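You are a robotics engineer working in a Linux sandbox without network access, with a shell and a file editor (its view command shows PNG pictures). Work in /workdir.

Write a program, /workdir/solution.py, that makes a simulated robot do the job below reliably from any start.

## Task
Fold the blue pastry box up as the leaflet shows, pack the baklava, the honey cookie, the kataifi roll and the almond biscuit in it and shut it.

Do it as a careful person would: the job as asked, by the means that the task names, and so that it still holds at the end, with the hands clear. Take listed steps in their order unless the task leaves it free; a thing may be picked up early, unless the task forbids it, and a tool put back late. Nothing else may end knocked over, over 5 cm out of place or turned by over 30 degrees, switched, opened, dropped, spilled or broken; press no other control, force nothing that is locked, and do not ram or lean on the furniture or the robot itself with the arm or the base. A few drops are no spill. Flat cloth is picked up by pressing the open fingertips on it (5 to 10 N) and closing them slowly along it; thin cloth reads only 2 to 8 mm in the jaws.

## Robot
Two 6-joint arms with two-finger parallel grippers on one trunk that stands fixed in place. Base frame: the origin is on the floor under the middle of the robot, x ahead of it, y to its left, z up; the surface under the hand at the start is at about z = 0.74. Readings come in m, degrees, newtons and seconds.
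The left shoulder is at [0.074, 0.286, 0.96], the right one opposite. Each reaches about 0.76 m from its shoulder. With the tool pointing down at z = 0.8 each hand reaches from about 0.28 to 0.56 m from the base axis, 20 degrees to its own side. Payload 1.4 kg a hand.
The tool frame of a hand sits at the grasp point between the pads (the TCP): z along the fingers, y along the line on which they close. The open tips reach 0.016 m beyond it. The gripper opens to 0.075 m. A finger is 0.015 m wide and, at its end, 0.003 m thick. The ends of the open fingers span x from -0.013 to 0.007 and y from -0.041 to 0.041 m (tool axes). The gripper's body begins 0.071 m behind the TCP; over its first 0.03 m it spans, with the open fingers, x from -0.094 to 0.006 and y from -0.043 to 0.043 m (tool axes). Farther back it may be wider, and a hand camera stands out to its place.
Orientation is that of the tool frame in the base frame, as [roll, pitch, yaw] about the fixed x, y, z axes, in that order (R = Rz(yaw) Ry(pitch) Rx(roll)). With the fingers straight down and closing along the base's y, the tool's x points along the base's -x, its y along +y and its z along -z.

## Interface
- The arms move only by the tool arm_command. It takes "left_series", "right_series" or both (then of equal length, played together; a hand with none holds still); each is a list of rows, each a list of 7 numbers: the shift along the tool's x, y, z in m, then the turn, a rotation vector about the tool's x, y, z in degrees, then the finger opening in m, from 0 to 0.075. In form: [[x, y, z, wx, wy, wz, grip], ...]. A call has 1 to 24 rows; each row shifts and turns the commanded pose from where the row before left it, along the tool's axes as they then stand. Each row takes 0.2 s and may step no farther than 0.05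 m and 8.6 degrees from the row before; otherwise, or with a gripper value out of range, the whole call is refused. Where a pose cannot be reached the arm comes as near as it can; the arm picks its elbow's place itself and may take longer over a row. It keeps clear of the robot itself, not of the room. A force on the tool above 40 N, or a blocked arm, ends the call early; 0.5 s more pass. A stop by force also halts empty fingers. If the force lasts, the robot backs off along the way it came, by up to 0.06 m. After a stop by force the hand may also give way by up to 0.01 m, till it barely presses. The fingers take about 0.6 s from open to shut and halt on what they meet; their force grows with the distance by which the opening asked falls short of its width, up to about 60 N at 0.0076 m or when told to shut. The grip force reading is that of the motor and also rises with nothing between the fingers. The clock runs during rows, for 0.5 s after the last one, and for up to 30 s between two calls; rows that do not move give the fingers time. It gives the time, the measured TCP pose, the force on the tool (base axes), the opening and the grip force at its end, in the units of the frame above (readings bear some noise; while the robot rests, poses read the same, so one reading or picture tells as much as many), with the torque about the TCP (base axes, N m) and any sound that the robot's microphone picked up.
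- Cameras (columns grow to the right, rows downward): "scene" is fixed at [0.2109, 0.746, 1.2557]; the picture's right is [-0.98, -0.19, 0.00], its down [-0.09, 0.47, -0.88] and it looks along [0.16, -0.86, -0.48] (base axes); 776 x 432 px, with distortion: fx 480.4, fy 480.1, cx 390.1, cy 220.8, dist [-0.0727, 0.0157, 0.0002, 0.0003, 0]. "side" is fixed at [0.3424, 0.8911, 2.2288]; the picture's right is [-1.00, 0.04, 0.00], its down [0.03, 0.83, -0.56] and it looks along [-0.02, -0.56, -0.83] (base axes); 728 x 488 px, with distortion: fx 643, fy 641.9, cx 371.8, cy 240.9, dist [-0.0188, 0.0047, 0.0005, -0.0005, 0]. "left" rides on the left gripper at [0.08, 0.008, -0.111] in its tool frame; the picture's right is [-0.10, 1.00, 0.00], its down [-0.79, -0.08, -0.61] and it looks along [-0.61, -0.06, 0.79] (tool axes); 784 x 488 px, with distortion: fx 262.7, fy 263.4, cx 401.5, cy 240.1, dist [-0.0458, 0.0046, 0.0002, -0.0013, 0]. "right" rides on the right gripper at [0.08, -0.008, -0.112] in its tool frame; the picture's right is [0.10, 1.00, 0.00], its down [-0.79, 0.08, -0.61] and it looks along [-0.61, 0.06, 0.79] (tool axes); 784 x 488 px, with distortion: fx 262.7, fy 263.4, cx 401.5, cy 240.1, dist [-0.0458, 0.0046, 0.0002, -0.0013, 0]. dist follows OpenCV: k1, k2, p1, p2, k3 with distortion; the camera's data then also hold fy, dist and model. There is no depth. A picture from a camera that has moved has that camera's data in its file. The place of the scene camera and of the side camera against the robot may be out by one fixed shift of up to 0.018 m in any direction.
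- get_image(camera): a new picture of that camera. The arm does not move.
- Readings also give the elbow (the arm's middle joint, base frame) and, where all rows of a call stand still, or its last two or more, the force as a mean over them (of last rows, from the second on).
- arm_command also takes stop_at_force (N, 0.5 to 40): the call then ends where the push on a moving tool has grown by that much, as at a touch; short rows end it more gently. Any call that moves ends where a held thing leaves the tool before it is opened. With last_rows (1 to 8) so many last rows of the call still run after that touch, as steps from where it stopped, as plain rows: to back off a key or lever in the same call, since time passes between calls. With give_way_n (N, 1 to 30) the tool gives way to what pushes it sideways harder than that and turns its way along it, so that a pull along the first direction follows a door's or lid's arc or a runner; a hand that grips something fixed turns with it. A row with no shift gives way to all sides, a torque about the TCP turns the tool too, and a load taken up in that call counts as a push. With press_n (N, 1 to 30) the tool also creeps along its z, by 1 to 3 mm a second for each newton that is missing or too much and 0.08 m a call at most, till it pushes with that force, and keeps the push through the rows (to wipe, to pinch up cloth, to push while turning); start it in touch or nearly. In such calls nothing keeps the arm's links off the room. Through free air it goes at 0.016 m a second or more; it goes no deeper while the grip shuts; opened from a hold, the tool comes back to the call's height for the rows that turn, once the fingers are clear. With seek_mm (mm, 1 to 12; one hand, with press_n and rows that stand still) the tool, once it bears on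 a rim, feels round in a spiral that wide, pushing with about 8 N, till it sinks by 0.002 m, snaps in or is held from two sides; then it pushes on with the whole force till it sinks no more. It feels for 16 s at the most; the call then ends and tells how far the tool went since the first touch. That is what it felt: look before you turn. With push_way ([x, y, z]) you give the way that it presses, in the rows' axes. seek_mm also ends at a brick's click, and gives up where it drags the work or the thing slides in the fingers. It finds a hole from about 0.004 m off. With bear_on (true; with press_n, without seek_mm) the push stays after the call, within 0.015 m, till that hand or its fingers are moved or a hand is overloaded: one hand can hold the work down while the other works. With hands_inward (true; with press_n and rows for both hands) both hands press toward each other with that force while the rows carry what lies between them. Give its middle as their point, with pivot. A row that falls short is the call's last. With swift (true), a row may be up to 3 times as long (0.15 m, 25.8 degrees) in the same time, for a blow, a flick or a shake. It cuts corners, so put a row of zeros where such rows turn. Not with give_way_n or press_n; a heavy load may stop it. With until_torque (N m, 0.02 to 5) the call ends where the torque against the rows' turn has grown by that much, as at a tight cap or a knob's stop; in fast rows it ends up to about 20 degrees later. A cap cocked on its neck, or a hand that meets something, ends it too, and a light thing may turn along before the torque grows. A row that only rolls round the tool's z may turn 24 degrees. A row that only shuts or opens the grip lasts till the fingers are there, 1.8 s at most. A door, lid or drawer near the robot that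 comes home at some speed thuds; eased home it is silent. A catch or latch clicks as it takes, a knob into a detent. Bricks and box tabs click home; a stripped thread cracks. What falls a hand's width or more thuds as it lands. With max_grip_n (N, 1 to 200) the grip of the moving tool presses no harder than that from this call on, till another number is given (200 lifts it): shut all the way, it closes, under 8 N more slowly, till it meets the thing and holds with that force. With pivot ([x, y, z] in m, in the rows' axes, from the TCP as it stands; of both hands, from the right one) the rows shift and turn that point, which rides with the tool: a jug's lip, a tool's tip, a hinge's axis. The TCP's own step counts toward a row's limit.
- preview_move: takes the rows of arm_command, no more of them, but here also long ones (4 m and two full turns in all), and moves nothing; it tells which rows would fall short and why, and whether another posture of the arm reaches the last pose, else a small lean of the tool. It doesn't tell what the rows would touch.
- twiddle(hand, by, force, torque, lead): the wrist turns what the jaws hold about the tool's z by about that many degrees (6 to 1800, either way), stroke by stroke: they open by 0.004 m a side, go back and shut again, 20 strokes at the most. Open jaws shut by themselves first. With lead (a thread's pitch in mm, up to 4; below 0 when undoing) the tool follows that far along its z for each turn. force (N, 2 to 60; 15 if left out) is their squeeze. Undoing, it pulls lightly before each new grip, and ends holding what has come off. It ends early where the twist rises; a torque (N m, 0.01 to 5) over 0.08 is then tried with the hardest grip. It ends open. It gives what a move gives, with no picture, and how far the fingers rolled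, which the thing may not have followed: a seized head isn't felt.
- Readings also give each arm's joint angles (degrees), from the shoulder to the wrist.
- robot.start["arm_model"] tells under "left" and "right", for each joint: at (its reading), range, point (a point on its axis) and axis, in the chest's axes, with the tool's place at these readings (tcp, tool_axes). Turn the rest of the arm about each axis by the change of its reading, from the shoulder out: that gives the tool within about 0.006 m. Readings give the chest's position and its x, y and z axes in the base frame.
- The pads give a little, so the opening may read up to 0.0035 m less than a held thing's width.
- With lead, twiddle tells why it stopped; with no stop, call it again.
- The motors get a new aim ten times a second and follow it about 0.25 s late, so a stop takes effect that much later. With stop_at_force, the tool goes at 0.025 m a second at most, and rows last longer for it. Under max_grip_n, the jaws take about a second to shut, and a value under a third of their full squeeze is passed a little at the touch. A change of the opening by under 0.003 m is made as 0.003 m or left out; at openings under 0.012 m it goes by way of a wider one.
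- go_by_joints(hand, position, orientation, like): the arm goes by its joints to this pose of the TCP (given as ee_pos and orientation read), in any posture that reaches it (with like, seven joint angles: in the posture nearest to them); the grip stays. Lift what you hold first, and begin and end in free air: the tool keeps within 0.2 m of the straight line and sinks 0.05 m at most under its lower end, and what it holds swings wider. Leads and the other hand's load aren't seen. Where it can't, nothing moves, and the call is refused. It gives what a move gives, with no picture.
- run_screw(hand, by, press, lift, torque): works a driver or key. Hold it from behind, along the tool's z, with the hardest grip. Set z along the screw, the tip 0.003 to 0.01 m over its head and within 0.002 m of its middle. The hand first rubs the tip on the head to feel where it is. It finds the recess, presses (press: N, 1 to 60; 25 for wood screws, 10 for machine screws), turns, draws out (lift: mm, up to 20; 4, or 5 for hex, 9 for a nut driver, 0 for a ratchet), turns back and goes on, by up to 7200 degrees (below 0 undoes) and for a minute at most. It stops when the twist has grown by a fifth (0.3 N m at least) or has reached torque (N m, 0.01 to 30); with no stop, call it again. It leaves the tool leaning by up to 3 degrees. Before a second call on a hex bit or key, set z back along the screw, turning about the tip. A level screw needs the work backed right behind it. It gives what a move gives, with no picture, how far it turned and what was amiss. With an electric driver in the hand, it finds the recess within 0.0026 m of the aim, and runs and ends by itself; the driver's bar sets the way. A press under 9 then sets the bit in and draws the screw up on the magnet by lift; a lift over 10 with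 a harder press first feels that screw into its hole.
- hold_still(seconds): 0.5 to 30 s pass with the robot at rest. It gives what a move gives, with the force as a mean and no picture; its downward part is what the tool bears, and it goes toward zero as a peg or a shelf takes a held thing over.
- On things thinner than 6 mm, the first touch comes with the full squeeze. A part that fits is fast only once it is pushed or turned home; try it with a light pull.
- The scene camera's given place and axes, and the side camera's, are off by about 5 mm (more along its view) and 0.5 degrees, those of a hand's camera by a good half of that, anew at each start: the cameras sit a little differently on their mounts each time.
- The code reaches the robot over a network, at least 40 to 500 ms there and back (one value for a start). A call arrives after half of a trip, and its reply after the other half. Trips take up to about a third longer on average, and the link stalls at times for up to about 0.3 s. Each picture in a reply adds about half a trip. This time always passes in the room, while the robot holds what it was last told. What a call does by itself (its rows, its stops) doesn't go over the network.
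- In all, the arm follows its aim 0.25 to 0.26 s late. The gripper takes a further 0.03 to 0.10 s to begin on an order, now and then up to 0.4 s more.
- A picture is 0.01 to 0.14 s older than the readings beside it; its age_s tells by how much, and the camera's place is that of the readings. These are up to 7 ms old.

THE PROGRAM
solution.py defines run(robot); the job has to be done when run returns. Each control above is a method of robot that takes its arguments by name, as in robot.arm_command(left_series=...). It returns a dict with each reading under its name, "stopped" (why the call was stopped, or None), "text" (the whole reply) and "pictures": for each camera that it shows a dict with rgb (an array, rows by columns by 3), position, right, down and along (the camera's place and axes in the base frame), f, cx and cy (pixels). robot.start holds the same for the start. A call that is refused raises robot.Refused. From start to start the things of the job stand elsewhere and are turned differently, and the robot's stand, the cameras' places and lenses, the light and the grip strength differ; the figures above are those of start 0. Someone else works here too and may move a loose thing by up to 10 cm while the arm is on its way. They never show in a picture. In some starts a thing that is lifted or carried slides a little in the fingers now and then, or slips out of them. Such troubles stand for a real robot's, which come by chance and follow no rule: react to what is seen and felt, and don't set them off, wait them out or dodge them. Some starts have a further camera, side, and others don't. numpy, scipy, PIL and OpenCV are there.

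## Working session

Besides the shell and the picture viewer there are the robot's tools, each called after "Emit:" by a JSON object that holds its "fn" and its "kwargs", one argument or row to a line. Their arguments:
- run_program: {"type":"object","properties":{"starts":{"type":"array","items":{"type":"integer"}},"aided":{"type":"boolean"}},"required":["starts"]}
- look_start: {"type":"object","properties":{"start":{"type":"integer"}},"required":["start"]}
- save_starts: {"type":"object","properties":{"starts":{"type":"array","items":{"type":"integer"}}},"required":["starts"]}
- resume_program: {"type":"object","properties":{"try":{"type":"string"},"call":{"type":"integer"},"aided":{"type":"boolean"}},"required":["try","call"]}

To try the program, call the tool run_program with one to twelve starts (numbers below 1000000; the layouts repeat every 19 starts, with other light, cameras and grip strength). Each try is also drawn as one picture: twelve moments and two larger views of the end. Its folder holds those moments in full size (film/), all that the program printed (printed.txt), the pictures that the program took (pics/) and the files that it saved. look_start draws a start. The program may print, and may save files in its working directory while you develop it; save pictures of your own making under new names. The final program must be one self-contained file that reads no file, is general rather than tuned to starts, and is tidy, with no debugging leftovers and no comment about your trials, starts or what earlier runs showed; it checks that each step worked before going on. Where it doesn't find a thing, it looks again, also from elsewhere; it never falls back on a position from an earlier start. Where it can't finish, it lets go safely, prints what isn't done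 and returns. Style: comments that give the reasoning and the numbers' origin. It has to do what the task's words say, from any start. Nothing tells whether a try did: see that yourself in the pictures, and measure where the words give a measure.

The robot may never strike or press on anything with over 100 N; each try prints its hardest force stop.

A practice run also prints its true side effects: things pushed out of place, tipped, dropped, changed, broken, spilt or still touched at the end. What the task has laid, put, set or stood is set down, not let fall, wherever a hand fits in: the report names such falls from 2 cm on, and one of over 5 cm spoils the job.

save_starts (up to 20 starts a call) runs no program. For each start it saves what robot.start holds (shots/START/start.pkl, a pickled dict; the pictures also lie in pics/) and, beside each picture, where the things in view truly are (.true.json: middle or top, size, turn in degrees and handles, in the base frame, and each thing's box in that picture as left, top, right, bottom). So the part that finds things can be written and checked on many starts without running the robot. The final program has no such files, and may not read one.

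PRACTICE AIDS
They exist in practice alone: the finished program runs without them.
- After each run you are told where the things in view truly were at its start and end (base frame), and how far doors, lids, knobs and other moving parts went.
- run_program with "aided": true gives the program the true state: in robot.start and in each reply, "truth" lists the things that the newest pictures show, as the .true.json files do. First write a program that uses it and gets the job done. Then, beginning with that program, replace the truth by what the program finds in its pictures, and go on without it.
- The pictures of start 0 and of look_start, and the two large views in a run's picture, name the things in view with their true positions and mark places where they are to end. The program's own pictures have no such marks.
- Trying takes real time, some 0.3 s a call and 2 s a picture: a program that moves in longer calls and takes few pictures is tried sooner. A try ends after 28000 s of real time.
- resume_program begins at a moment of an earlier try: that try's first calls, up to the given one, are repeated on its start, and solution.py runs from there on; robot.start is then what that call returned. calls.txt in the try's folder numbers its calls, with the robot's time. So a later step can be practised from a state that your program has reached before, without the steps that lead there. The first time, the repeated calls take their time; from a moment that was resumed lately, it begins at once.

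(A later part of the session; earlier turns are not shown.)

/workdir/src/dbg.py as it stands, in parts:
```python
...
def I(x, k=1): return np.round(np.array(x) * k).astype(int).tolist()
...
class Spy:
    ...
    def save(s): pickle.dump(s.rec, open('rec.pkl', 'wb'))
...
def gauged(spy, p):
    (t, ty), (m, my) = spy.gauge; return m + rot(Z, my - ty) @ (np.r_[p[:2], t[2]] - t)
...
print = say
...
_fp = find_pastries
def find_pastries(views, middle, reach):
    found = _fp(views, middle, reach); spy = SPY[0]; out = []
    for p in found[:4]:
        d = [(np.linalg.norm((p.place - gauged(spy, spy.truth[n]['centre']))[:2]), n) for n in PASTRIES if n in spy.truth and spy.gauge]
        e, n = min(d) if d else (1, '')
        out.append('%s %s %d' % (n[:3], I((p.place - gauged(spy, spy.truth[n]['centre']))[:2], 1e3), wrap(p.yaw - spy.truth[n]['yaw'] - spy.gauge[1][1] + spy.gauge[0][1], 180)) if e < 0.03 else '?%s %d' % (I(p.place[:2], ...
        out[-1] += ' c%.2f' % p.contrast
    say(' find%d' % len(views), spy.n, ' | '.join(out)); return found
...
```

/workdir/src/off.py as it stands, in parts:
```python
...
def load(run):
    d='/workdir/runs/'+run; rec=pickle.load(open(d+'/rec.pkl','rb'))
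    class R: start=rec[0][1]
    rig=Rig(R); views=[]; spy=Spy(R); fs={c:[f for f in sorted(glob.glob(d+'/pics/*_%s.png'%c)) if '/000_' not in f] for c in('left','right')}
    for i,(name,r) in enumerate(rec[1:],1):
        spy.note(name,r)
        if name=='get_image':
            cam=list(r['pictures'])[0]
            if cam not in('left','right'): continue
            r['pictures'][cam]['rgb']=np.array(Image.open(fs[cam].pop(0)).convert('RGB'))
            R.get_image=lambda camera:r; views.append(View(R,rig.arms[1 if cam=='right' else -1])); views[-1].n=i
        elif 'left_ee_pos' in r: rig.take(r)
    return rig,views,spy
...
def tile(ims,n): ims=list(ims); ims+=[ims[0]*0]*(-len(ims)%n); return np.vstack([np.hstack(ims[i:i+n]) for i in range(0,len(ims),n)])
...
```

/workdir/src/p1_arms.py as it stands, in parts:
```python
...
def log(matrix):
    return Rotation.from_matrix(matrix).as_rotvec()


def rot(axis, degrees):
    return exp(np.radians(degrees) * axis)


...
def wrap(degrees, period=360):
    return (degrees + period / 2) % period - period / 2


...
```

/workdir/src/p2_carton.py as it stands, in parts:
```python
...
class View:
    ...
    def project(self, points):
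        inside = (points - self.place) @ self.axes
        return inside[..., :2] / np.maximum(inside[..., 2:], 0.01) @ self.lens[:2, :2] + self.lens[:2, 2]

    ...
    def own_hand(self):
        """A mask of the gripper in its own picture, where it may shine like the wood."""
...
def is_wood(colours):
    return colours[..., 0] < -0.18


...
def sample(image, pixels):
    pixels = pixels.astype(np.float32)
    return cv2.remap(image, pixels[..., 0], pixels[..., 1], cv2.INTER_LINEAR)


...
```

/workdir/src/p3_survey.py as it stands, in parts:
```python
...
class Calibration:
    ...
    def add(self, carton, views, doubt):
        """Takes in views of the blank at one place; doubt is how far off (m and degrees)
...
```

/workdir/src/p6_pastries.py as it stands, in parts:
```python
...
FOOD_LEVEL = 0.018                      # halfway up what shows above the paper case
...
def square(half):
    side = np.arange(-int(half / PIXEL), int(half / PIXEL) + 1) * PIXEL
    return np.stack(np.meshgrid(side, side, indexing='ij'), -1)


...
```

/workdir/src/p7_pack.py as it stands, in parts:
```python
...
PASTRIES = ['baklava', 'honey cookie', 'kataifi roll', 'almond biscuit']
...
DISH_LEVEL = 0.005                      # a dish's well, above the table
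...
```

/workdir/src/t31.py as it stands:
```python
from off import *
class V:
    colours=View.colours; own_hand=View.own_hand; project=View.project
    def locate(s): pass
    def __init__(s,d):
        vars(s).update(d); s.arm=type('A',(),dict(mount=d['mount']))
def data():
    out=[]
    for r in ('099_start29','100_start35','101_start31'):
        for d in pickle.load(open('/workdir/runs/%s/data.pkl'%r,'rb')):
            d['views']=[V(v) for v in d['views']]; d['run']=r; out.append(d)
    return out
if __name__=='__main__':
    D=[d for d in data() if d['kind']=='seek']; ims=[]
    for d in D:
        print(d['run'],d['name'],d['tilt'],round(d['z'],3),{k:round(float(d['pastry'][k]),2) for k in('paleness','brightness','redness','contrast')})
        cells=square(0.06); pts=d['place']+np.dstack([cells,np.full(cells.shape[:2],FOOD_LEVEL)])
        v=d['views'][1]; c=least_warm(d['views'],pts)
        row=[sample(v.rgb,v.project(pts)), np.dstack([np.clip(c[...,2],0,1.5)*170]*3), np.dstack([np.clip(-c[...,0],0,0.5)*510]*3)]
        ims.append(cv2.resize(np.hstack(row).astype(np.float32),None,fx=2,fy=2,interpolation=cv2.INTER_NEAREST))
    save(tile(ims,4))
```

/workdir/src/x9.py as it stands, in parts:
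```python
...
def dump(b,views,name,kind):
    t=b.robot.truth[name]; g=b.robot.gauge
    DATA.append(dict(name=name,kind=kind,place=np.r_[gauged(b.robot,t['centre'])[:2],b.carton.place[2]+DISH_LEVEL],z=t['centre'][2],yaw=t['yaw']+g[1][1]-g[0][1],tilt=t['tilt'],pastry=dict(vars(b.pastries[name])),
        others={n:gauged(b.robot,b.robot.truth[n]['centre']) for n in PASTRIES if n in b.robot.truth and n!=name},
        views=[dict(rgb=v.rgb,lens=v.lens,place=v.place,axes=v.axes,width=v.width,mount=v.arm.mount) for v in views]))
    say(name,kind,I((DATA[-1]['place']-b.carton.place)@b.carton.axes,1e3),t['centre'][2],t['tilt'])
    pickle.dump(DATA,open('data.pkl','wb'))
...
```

```bash
cd /workdir/src; sed -i "s/R.get_image=lambda camera:r; views.append/R.picture=lambda arm:r['pictures'][cam]; views.append/; s/views\[-1\].n=i$/views[-1].n=spy.n; views[-1].truth=dict(spy.truth)/; s/^        spy.note(name,r)$/        if name in('fit','restore'): continue\n        spy.n+=1; spy.note(name,r)/" off.py; sed -n 6,22p off.py
cat > t33.py <<'EOF'
# builds a light dataset of all find_pastries calls of whole runs
from off import *
out=[]
for run in sys.argv[1:]:
    d='/workdir/runs/'+run
    cks=sorted(glob.glob(d+'/ck_*.pkl'))
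    if not cks: continue
    ck=pickle.load(open(cks[0],'rb')); rig,views,spy=load(run); spy.gauge=ck['gauge']
    for k,a in rig.arms.items(): a.errors=ck['arms'][k]['errors']
    lv=ck['carton']['place'][2]+DISH_LEVEL; seen=set()
    for line in open(d+'/log.txt'):
        m=re.match(r' find(\d+) (\d+)',line)
        if not m: continue
        k,n=map(int,m.groups())
        if k>3:
            if 'list' in seen: continue
            seen.add('list'); vs=[v for v in views if v.n<=n][-10:]; kind='list'
        else: vs=[v for v in views if v.n<=n][-k:]; kind='seek' if k==3 else 'one'
        for v in vs: v.locate()
        t=vs[-1].truth
        out.append(dict(run=run,n=n,kind=kind,level=lv,line=line,truth={p:(gauged(spy,t[p]['centre']),t[p]['yaw']+spy.gauge[1][1]-spy.gauge[0][1]) for p in PASTRIES if p in t},
            views=[dict(rgb=cv2.imencode('.png',v.rgb)[1],lens=v.lens,place=v.place,axes=v.axes,width=v.width,mount=v.arm.mount,side=v.arm.side) for v in vs]))
    pickle.dump(out,open('/workdir/v/finds_%s.pkl'%run,'wb')); print(run,len(out)); out=[]
EOF
ls -d ../runs/09[0-4]*; python3 t33.py $(cd ../runs; ls -d 09[0-4]*) 2>&1 | tail -30
```

```text
def load(run):
    d='/workdir/runs/'+run; rec=pickle.load(open(d+'/rec.pkl','rb'))
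    class R: start=rec[0][1]
    rig=Rig(R); views=[]; spy=Spy(R); fs={c:[f for f in sorted(glob.glob(d+'/pics/*_%s.png'%c)) if '/000_' not in f] for c in('left','right')}
    for i,(name,r) in enumerate(rec[1:],1):
        if name in('fit','restore'): continue
        spy.n+=1; spy.note(name,r)
        if name=='get_image':
            cam=list(r['pictures'])[0]
            if cam not in('left','right'): continue
            r['pictures'][cam]['rgb']=np.array(Image.open(fs[cam].pop(0)).convert('RGB'))
            R.picture=lambda arm:r['pictures'][cam]; views.append(View(R,rig.arms[1 if cam=='right' else -1])); views[-1].n=spy.n; views[-1].truth=dict(spy.truth)
        elif 'left_ee_pos' in r: rig.take(r)
    return rig,views,spy
def save(im,name='a'): Image.fromarray(np.clip(im,0,255).astype(np.uint8)).save('/workdir/v/%s.png'%name)
def tile(ims,n): ims=list(ims); ims+=[ims[0]*0]*(-len(ims)%n); return np.vstack([np.hstack(ims[i:i+n]) for i in range(0,len(ims),n)])
def up(m): return m[::-1,::-1]
../runs/090_start0
../runs/090_start18
../runs/090_start2
../runs/090_start4
../runs/091_start1
../runs/091_start2
../runs/091_start4
../runs/091_start6
../runs/092_start0
../runs/092_start19
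../runs/092_start9
../runs/093_start22
../runs/093_start24
../runs/093_start26
../runs/093_start27
../runs/093_start28
../runs/093_start29
../runs/094_start30
../runs/094_start31
../runs/094_start32
../runs/094_start33
../runs/094_start34
../runs/094_start35
../runs/094_start36
../runs/094_start43
090_start0 15
090_start18 9
090_start4 11
091_start1 13
091_start2 13
091_start4 9
091_start6 9
092_start0 1
092_start19 1
092_start9 1
093_start22 13
093_start24 16
093_start26 11
093_start27 1
093_start28 9
093_start29 9
094_start30 11
094_start31 9
094_start33 11
094_start34 9
094_start35 9
094_start43 11
```

```bash
cd /workdir/src; cat > t34.py <<'EOF'
from t31 import *
import off
def food_map(views, points):
    layers = []
    for view in views:
        colours, pixels = view.colours(), view.project(points)
        wood = is_wood(colours)
        colours[..., 2:] /= np.median(colours[wood, 2]) if wood.any() else 90
        tint = colours[..., 0] / (np.median(colours[wood, 0]) if wood.any() else -0.25)
        food = MAP(tint, colours)
        layers.append(sample(cv2.GaussianBlur(np.dstack([colours, food]).astype(np.float32), (0, 0), 0.8)[..., [0,1,4,3]], pixels))
        clear = 1 - cv2.dilate(view.own_hand(), np.ones((17, 17))).astype(np.float32)
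        layers[-1][sample(clear, pixels) < 0.99, 2] = 9
    layers = np.array(layers)
    return np.take_along_axis(layers, layers[..., 2:3].argmin(0)[None], 0)[0]
def MAP(t,c): return np.maximum(np.interp(t,[1.03,1.28],[0,1]), np.interp(t,[0.22,0.38,0.55,0.8],[0,1,1,0])*np.interp(c[...,1],[0.8,1.1],[0,1]))
old=off.least_warm
def both(views,mid,reach):
    r=[]
    for f in (old,food_map): off.least_warm=f; r.append(off.find_pastries(views,mid,reach))
    return r
def rate(found,truths):
    "errors of the true ones and the best fake"
    o=[];used=set()
    for p,y in truths:
        c=[f for f in found if np.linalg.norm((f.place-p)[:2])<0.012]
        o.append((np.linalg.norm((c[0].place-p)[:2])*1e3,abs(wrap(c[0].yaw-y,180)),c[0].contrast) if c else (99,99,0))
    return np.array(o)
def fake(found,allp): return max([f.contrast for f in found if min(np.linalg.norm((f.place-p)[:2]) for p in allp)>0.012]+[0])
def show(tag,res,truths,allp):
    print(tag,*['| %s f%.2f'%(' '.join('%2.0f/%2.0f/%.2f'%tuple(x) for x in rate(f,truths)),fake(f,allp)) for f in res])
if __name__=='__main__':
  if sys.argv[1]=='drop':
    for d in data():
        res=both(d['views'],d['place']+[0.002,0.002,0],0.13 if d['kind']=='seek' else 0.025)
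        show('%s %s %s %3d'%(d['run'][-2:],d['name'][:3],d['kind'][0],d['tilt']),res,[(d['place'],d['yaw'])],[d['place'],*d['others'].values()])
  else:
    for f in sorted(glob.glob('/workdir/v/finds_*.pkl')):
        for d in pickle.load(open(f,'rb')):
            if d['kind']!=sys.argv[1]: continue
            vs=[V({**v,'rgb':cv2.imdecode(v['rgb'],1)}) for v in d['views']]; allp=[t[0] for t in d['truth'].values()]
            if d['kind']=='list':
                r=[both([v for v in vs if v.side==s],np.array([0.44,-0.39*s,d['level']]),0.26) for s in(1,-1)]
                show(d['run'],[r[0][i]+r[1][i] for i in(0,1)],list(d['truth'].values()),allp)
            else:
                n=[p for p in PASTRIES if p[:3]==d['line'].split()[2:3][0][:3]] if len(d['line'].split())>2 else []
                if n: t=d['truth'][n[0]]; show('%s %s %d'%(d['run'],n[0][:3],d['n']),both(vs,np.r_[t[0][:2]+0.002,d['level']],0.13 if d['kind']=='seek' else 0.025),[t],allp)
EOF
python3 t34.py drop
```

```text
Traceback (most recent call last):
  File "/workdir/src/t34.py", line 35, in <module>
    res=both(d['views'],d['place']+[0.002,0.002,0],0.13 if d['kind']=='seek' else 0.025)
  File "/workdir/src/t34.py", line 20, in both
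    for f in (old,food_map): off.least_warm=f; r.append(off.find_pastries(views,mid,reach))
                                                        ~~~~~~~~~~~~~~~~~^^^^^^^^^^^^^^^^^
  File "<string>", line 1959, in find_pastries
AttributeError: 'NoneType' object has no attribute 'truth'
```

```bash
cd /workdir/src; sed -i 's/off.find_pastries(/off._fp(/' t34.py; python3 t34.py drop | cut -c1-80
```

```text
29 bak a   0 |  8/ 1/0.32 f0.00 | 10/62/0.36 f0.00
29 bak s  31 |  5/ 4/0.18 f0.00 |  5/ 0/0.62 f0.28
29 bak a  31 | 99/99/0.00 f0.00 |  6/ 7/0.41 f0.00
29 bak s   0 |  1/ 2/0.26 f0.00 |  1/ 2/0.80 f0.16
29 bak a   0 | 99/99/0.00 f0.00 |  2/ 3/0.65 f0.00
29 bak s   0 |  1/ 0/0.36 f0.00 |  1/ 2/0.96 f0.16
29 bak a   0 | 99/99/0.00 f0.00 |  1/ 3/0.82 f0.00
29 hon a   0 |  1/ 0/0.79 f0.00 |  1/ 4/0.94 f0.00
29 hon s   5 |  1/ 1/0.76 f0.00 |  1/ 3/0.93 f0.00
29 hon a   5 |  4/ 2/0.29 f0.00 |  1/ 1/0.78 f0.00
29 hon s   0 |  1/ 6/0.29 f0.00 |  1/ 7/0.93 f0.15
29 hon a   0 | 99/99/0.00 f0.26 | 99/99/0.00 f0.60
29 hon s   0 |  9/32/0.27 f0.00 |  3/ 4/0.95 f0.16
29 hon a   0 | 99/99/0.00 f0.00 |  7/ 8/0.90 f0.00
29 kat a   0 |  3/ 1/0.43 f0.00 |  1/ 4/0.62 f0.00
29 kat s   0 |  4/ 3/0.20 f0.28 |  1/ 0/0.84 f0.32
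29 kat a   0 | 99/99/0.00 f0.00 |  7/ 2/0.64 f0.00
29 kat s   0 |  5/ 2/0.19 f0.00 |  1/ 0/0.78 f0.22
29 kat a   0 | 99/99/0.00 f0.00 |  7/ 2/0.45 f0.00
29 kat s   0 |  1/ 1/0.26 f0.00 |  1/ 0/0.81 f0.26
29 kat a   0 | 99/99/0.00 f0.00 |  6/ 2/0.61 f0.00
29 alm a   0 |  5/ 7/0.36 f0.00 |  6/ 8/0.96 f0.00
29 alm s   0 |  2/ 6/0.39 f0.00 |  4/ 2/0.87 f0.35
29 alm a   0 |  9/ 4/0.18 f0.00 |  7/ 1/0.71 f0.00
29 alm s   0 | 99/99/0.00 f0.00 |  2/ 1/0.94 f0.26
29 alm a   0 | 99/99/0.00 f0.00 |  4/ 1/0.81 f0.00
29 alm s   0 |  9/13/0.10 f0.00 |  2/ 2/0.93 f0.27
29 alm a   0 | 99/99/0.00 f0.00 |  4/ 2/0.82 f0.00
35 bak a   0 |  2/ 2/0.41 f0.00 |  1/ 0/0.47 f0.00
35 bak s  59 |  1/ 3/0.60 f0.00 |  3/ 8/0.69 f0.00
31 bak a   0 |  9/ 2/0.33 f0.00 |  4/ 0/0.41 f0.00
31 bak s 180 | 99/99/0.00 f0.00 |  2/ 3/0.92 f0.00
31 hon a   0 |  3/ 6/0.59 f0.00 |  5/ 8/0.87 f0.00
31 hon s 180 | 99/99/0.00 f0.00 |  2/ 3/0.79 f0.20
31 kat a   0 |  5/ 2/0.36 f0.00 |  3/ 3/0.70 f0.17
31 kat s  15 |  2/ 2/0.25 f0.18 |  1/ 1/0.85 f0.46
31 kat a  15 | 99/99/0.00 f0.00 |  6/ 5/0.42 f0.00
31 kat s   0 |  4/ 2/0.19 f0.00 |  1/ 0/0.89 f0.17
31 kat a   0 | 99/99/0.00 f0.00 |  7/ 3/0.70 f0.00
31 kat s   0 |  3/ 2/0.22 f0.00 |  2/ 2/0.89 f0.15
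31 kat a   0 | 99/99/0.00 f0.00 |  6/ 1/0.72 f0.00
31 alm a   0 |  4/ 1/0.28 f0.00 |  6/ 2/0.79 f0.00
31 alm s   6 |  2/ 2/0.31 f0.09 |  2/ 1/0.92 f0.54
31 alm a   6 | 99/99/0.00 f0.00 |  4/ 4/0.92 f0.00
31 alm s   0 | 99/99/0.00 f0.00 |  1/ 1/0.97 f0.16
31 alm a   0 | 99/99/0.00 f0.00 |  3/ 5/0.87 f0.00
31 alm s   0 |  9/ 9/0.07 f0.00 |  2/ 2/0.96 f0.16
31 alm a   0 | 99/99/0.00 f0.00 |  3/ 3/0.93 f0.00
```

```bash
cd /workdir/src; python3 t34.py list | sed 's/_start/:/' | cut -c1-140; python3 t34.py seek | sed 's/_start/:/'; python3 t34.py one > /tmp/one.txt; python3 - <<'EOF'
import re,numpy as np
r=np.array([[float(x) for x in re.findall(r'[\d.]+',l.split('|',1)[1])] for l in open('/tmp/one.txt')])
print(len(r)); print('old',np.percentile(r[:,0],[50,90,100]),np.percentile(r[:,2],[0,5,50]),r[:,3].max()); print('new',np.percentile(r[:,4],[50,90,100]),np.percentile(r[:,6],[0,5,50]),r[:,7].max())
for l,x in zip(open('/tmp/one.txt'),r):
    if x[4]>9 or x[6]<0.4: print(l.strip())
EOF
```

```text
090:0 |  2/ 0/0.83  0/ 0/0.82  2/ 0/0.72  2/ 4/0.37 f0.17 |  1/ 1/0.94  2/ 2/0.95  3/ 1/0.89  2/ 6/0.76 f0.45
090:18 |  3/ 2/0.74  1/ 4/0.75  3/12/0.52  7/ 4/0.22 f0.27 |  2/ 4/0.93  3/ 6/0.96  2/ 8/0.64  5/ 7/0.45 f0.59
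090:4 |  3/ 0/0.70  2/ 5/0.74  2/ 0/0.78  3/ 2/0.45 f0.08 |  2/ 3/0.90  5/ 9/0.98  2/ 1/0.94  3/ 6/0.98 f0.44
091:1 |  5/ 2/0.66 10/17/0.20 99/99/0.00 11/28/0.20 f0.00 |  2/ 4/0.76 99/99/0.00 99/99/0.00 11/22/0.37 f0.28
091:2 |  4/ 2/0.57  3/ 1/0.75 99/99/0.00  4/ 6/0.38 f0.15 |  3/ 3/0.75  4/ 2/0.92 99/99/0.00  4/ 5/0.61 f0.60
091:4 |  3/ 2/0.71  2/ 6/0.76  2/ 0/0.77  3/ 3/0.46 f0.08 |  2/ 3/0.89  5/ 9/0.98  2/ 0/0.93  2/ 5/0.98 f0.35
091:6 |  2/ 2/0.73  4/ 6/0.73  2/ 1/0.67  5/ 4/0.43 f0.28 |  1/ 4/0.90  6/10/0.98  1/ 2/0.66  3/ 2/0.84 f0.29
092:0 |  1/ 2/0.83  1/ 0/0.83  2/ 1/0.75  1/ 5/0.45 f0.32 |  2/ 2/0.98  2/ 1/0.98  3/ 1/0.95  1/ 5/0.99 f0.39
092:19 |  0/ 2/0.82  2/ 2/0.79  1/ 3/0.71  2/ 1/0.49 f0.30 |  2/ 2/0.98  3/ 2/0.97  1/ 4/0.95  1/ 3/0.99 f0.38
092:9 |  1/ 0/0.79  1/ 1/0.78  4/ 0/0.61  3/ 6/0.46 f0.15 |  1/ 3/0.93  1/ 3/0.94  3/ 1/0.91  2/ 8/0.96 f0.72
093:22 |  4/ 0/0.54  4/ 1/0.66  2/ 1/0.57  3/ 3/0.40 f0.13 |  3/ 6/0.71  6/ 2/0.97  2/ 3/0.92  3/ 4/0.97 f0.91
093:24 |  2/ 9/0.72  3/13/0.80  0/ 4/0.62  5/ 9/0.39 f0.22 |  3/ 8/0.93  5/ 8/0.95  1/ 4/0.96  2/ 3/0.93 f0.93
093:26 |  1/ 0/0.88  1/ 3/0.86  2/ 6/0.53  2/ 2/0.41 f0.39 |  2/ 0/0.98  2/ 5/0.97  3/ 3/0.95  1/10/0.98 f0.96
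093:27 |  4/ 4/0.67  0/ 4/0.70  2/ 3/0.61  3/ 8/0.42 f0.15 |  2/ 2/0.92  2/ 3/0.97  1/ 1/0.77  5/ 5/0.93 f0.27
093:28 |  1/ 1/0.86  1/ 2/0.84  1/ 1/0.62  2/ 6/0.46 f0.15 |  2/ 2/0.95  2/ 4/0.97  1/ 1/0.86  1/ 9/0.93 f0.36
093:29 |  1/ 6/0.85  3/ 2/0.87  4/ 6/0.59  3/ 8/0.35 f0.16 |  1/ 5/0.93  4/ 3/0.95  3/ 5/0.87  3/12/0.91 f0.89
094:30 |  2/ 0/0.89  2/ 2/0.79  2/ 4/0.81  3/ 2/0.47 f0.21 |  3/ 2/0.97  4/ 4/0.98  3/ 5/0.97  4/ 4/0.99 f0.90
094:31 |  3/ 0/0.80  2/ 1/0.79  2/ 8/0.60  5/ 9/0.34 f0.17 |  4/ 2/0.95  4/ 2/0.97  3/ 6/0.91  5/16/0.92 f0.94
094:33 |  2/ 5/0.80  1/ 4/0.74  3/ 2/0.73  2/ 5/0.50 f0.13 |  2/ 3/0.92  2/ 2/0.98  3/ 1/0.92  4/ 3/0.80 f0.95
094:34 |  2/ 3/0.73  2/ 0/0.80  1/ 1/0.64  3/ 1/0.40 f0.16 |  1/ 0/0.90  3/ 4/0.96  1/ 3/0.92  4/ 3/0.85 f0.91
094:35 |  4/ 0/0.61  4/ 6/0.72  2/ 7/0.75  1/ 7/0.46 f0.12 |  4/ 2/0.80  6/ 5/0.97  2/ 4/0.98  2/ 5/0.98 f0.94
094:43 |  5/10/0.65  1/11/0.63  2/ 2/0.59  3/ 3/0.39 f0.22 |  4/ 6/0.89  3/ 9/0.86  2/ 1/0.83  3/ 0/0.90 f0.94
090:0 kat 487 |  1/ 1/0.77 f0.00 |  1/ 0/0.90 f0.16
090:0 alm 517 |  2/ 4/0.47 f0.00 |  1/ 5/0.96 f0.00
090:0 alm 527 |  2/ 7/0.44 f0.00 |  1/10/0.94 f0.15
090:4 hon 473 |  2/ 1/0.82 f0.08 |  2/ 4/0.97 f0.19
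091:1 hon 386 |  2/ 1/0.84 f0.08 |  2/ 2/0.95 f0.00
091:1 alm 436 |  3/ 5/0.47 f0.00 |  3/ 5/0.97 f0.31
091:2 bak 330 |  1/ 0/0.84 f0.18 |  2/ 1/0.98 f0.00
091:2 kat 394 |  1/ 1/0.65 f0.00 |  2/ 4/0.80 f0.13
093:22 bak 324 | 11/40/0.58 f0.36 | 99/99/0.00 f0.64
093:22 hon 334 |  3/ 5/0.72 f0.00 |  3/ 7/0.98 f0.15
093:24 hon 349 |  2/ 1/0.71 f0.00 |  3/ 3/0.97 f0.17
093:24 hon 368 |  2/ 3/0.95 f0.00 |  2/ 3/0.99 f0.15
093:24 hon 387 |  1/ 4/0.95 f0.00 |  2/ 3/0.99 f0.16
093:24 hon 406 |  1/ 4/0.94 f0.00 |  2/ 2/0.99 f0.14
093:24 hon 425 |  2/ 3/0.94 f0.00 |  3/ 2/0.99 f0.15
093:26 kat 394 |  2/ 3/0.67 f0.00 |  1/ 1/0.89 f0.16
094:30 kat 421 |  1/ 0/0.78 f0.00 |  2/ 1/0.85 f0.00
094:33 kat 368 |  1/ 0/0.73 f0.00 |  1/ 1/0.90 f0.25
094:43 hon 341 |  2/ 2/0.76 f0.00 |  1/ 1/0.93 f0.18
149
old [ 3.  7. 99.] [0.    0.156 0.55 ] 0.84
new [ 4.  8. 99.] [0.    0.328 0.9  ] 0.9
090_start0 kat 480 |  2/ 8/0.51 f0.00 |  6/21/0.36 f0.00
090_start0 kat 490 |  4/ 9/0.37 f0.00 |  1/ 4/0.32 f0.21
090_start0 alm 520 |  6/17/0.19 f0.36 |  7/ 9/0.35 f0.00
090_start4 alm 516 |  9/10/0.27 f0.00 | 11/12/0.48 f0.00
091_start1 bak 345 |  7/12/0.41 f0.00 | 99/99/0.00 f0.56
091_start1 alm 429 |  7/36/0.11 f0.28 | 10/16/0.36 f0.00
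091_start1 alm 439 |  6/33/0.13 f0.25 | 10/16/0.36 f0.00
091_start2 bak 333 | 10/ 0/0.40 f0.00 | 11/18/0.52 f0.00
093_start22 bak 317 | 99/99/0.00 f0.34 | 99/99/0.00 f0.46
093_start24 hon 409 | 99/99/0.00 f0.84 | 99/99/0.00 f0.90
093_start26 kat 397 |  9/ 9/0.34 f0.00 |  5/ 8/0.23 f0.00
093_start26 alm 418 |  7/39/0.13 f0.00 | 10/44/0.53 f0.00
093_start29 bak 311 |  7/ 0/0.30 f0.00 |  9/58/0.34 f0.00
094_start30 bak 370 |  8/ 0/0.33 f0.00 | 99/99/0.00 f0.64
094_start30 kat 414 |  5/10/0.18 f0.23 |  4/15/0.30 f0.29
094_start30 kat 424 |  5/10/0.14 f0.21 |  5/16/0.28 f0.00
```

```bash
cd /workdir/src; cat > t35.py <<'EOF'
from t34 import *
ims=[]
for run in ('093_start22','093_start24','093_start26','093_start29','094_start30','094_start31','094_start33','094_start35','092_start9','090_start18'):
    d=[d for d in pickle.load(open('/workdir/v/finds_%s.pkl'%run,'rb')) if d['kind']=='list'][0]
    vs=[V({**v,'rgb':cv2.imdecode(v['rgb'],1)}) for v in d['views']]; allp=[t[0] for t in d['truth'].values()]
    off.least_warm=food_map; F=[(f,s) for s in(1,-1) for f in off._fp([v for v in vs if v.side==s],np.array([0.44,-0.39*s,d['level']]),0.26) if min(np.linalg.norm((f.place-p)[:2]) for p in allp)>0.012]
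    f,s=max(F,key=lambda x:x[0].contrast); print(run,I(f.place,1e3),'%.2f'%f.contrast,'nearest %.2f'%min(np.linalg.norm((f.place-p)[:2]) for p in allp),'%.2f %.2f'%(f.paleness,f.brightness))
    v=[v for v in vs if v.side==s][3]; cells=square(0.12); ims.append(cv2.resize(sample(v.rgb,v.project(f.place+np.dstack([cells,np.full(cells.shape[:2],FOOD_LEVEL)]))),None,fx=2,fy=2))
save(tile(ims,5))
EOF
python3 t35.py
```

```text
093_start22 [309, 525, 746] 0.91 nearest 0.37 -0.42 0.68
093_start24 [324, 627, 746] 0.93 nearest 0.35 -0.39 0.63
093_start26 [318, 584, 745] 0.96 nearest 0.28 -0.38 0.66
093_start29 [283, 564, 745] 0.89 nearest 0.24 -0.39 0.64
094_start30 [212, 569, 747] 0.90 nearest 0.27 -0.40 0.64
094_start31 [253, 522, 748] 0.94 nearest 0.27 -0.41 0.71
094_start33 [303, 590, 746] 0.95 nearest 0.32 -0.40 0.77
094_start35 [315, 571, 745] 0.94 nearest 0.37 -0.39 0.72
092_start9 [534, 624, 745] 0.72 nearest 0.30 -0.12 1.32
090_start18 [652, 607, 744] 0.59 nearest 0.31 -0.11 1.32
```

View /workdir/v/a.png

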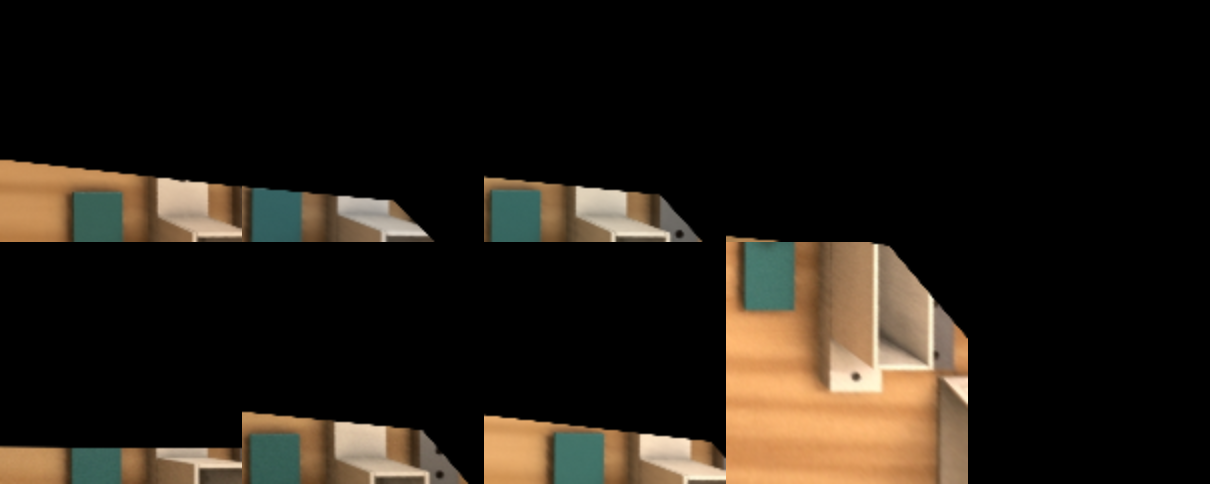

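```bash
cd /workdir/src; cat > t36.py <<'EOF'
from t34 import *
import t34
M0=t34.MAP
sets={'drop_s':[],'drop_a':[],'one':[],'seek':[]}
for d in data(): sets['drop_'+d['kind'][0]].append((d['views'],d['place'],d['yaw'],[d['place'],*d['others'].values()]))
for f in sorted(glob.glob('/workdir/v/finds_*.pkl')):
    for d in pickle.load(open(f,'rb')):
        w=d['line'].split(); n=[p for p in PASTRIES if len(w)>2 and p[:3]==w[2][:3]]
        if d['kind']!='list' and n: t=d['truth'][n[0]]; sets[d['kind']].append(([V({**v,'rgb':cv2.imdecode(v['rgb'],1)}) for v in d['views']],np.r_[t[0][:2],d['level']],t[1],[t[0] for t in d['truth'].values()]))
off.least_warm=food_map
for share in (0,0.5,0.7,1):
    t34.MAP=lambda t,c: share*M0(t,c)+(1-share)*np.clip(c[...,2],0,1)
    for k,S in sets.items():
        r=[]
        for vs,p,y,allp in S:
            F=off._fp(vs,p+[0.002,0.002,0],0.13 if len(vs)>1 else 0.025); e=rate(F,[(p,y)])[0]
            c=[f for f in F if np.linalg.norm((f.place-p)[:2])<0.012]
            r.append([*e,fake(F,allp),abs((c[0].place-p)[:2]@(rot(Z,y)@V_)[:2])*1e3 if c else 99] if (V_:=np.eye(3)[1]) is not None else 0)
        r=np.array(r); ok=r[:,0]<99
        print(share,k,len(r),'miss',(~ok).sum(),'err',np.percentile(r[ok,0],[50,90]).round(1),'side',np.percentile(r[ok,4],[50,90,100]).round(1),'yaw',np.percentile(r[ok,1],[50,90,100]).round(),'c',np.percentile(r[ok,2],[0,10]).round(2),'fake %.2f'%r[ok,3].max())
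EOF
python3 t36.py
```

```text
0 drop_s 21 miss 4 err [2.5 8.2] side [0.9 5.3 5.4] yaw [ 2. 14. 29.] c [0.07 0.14] fake 0.28
0 drop_a 27 miss 16 err [4.3 9. ] side [1.  3.2 3.5] yaw [2. 6. 7.] c [0.18 0.28] fake 0.00
0 one 149 miss 4 err [2.9 6.6] side [1.4 2.8 7.4] yaw [ 3. 10. 48.] c [0.11 0.32] fake 0.36
0 seek 19 miss 0 err [1.8 2.8] side [0.9 1.9 2.8] yaw [ 3.  6. 28.] c [0.44 0.47] fake 0.36
0.5 drop_s 21 miss 0 err [1.2 2.1] side [0.8 1.5 4.3] yaw [2. 5. 7.] c [0.27 0.37] fake 0.32
0.5 drop_a 27 miss 1 err [3.8 7. ] side [0.9 3.3 4.1] yaw [ 2.  7. 12.] c [0.18 0.25] fake 0.08
0.5 one 149 miss 3 err [3.2 6.4] side [1.6 3.8 9.2] yaw [ 2. 12. 55.] c [0.18 0.38] fake 0.35
0.5 seek 19 miss 1 err [1.7 2.8] side [0.9 1.7 2.4] yaw [2. 7. 7.] c [0.67 0.72] fake 0.17
0.7 drop_s 21 miss 0 err [1.3 2.4] side [1.  1.7 4.1] yaw [2. 4. 7.] c [0.46 0.59] fake 0.39
0.7 drop_a 27 miss 1 err [4.4 6.9] side [0.9 3.9 7.8] yaw [ 3.  8. 62.] c [0.29 0.31] fake 0.12
0.7 one 149 miss 4 err [3.3 6.2] side [1.5 4.4 9.4] yaw [ 2. 13. 57.] c [0.23 0.41] fake 0.37
0.7 seek 19 miss 1 err [1.8 2.9] side [0.8 1.8 2.4] yaw [3. 7. 8.] c [0.76 0.8 ] fake 0.22
1 drop_s 21 miss 0 err [1.6 3.3] side [1.1 2.1 3.9] yaw [2. 4. 8.] c [0.62 0.78] fake 0.54
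1 drop_a 27 miss 1 err [4.7 7.2] side [1.  3.9 9.3] yaw [ 3.  8. 62.] c [0.36 0.41] fake 0.17
1 one 149 miss 4 err [3.5 6.8] side [1.5 4.5 9.5] yaw [ 3. 14. 58.] c [0.23 0.45] fake 0.29
1 seek 19 miss 1 err [2.1 3.1] side [1.  2.  2.5] yaw [ 3.  6. 10.] c [0.8  0.88] fake 0.31
```

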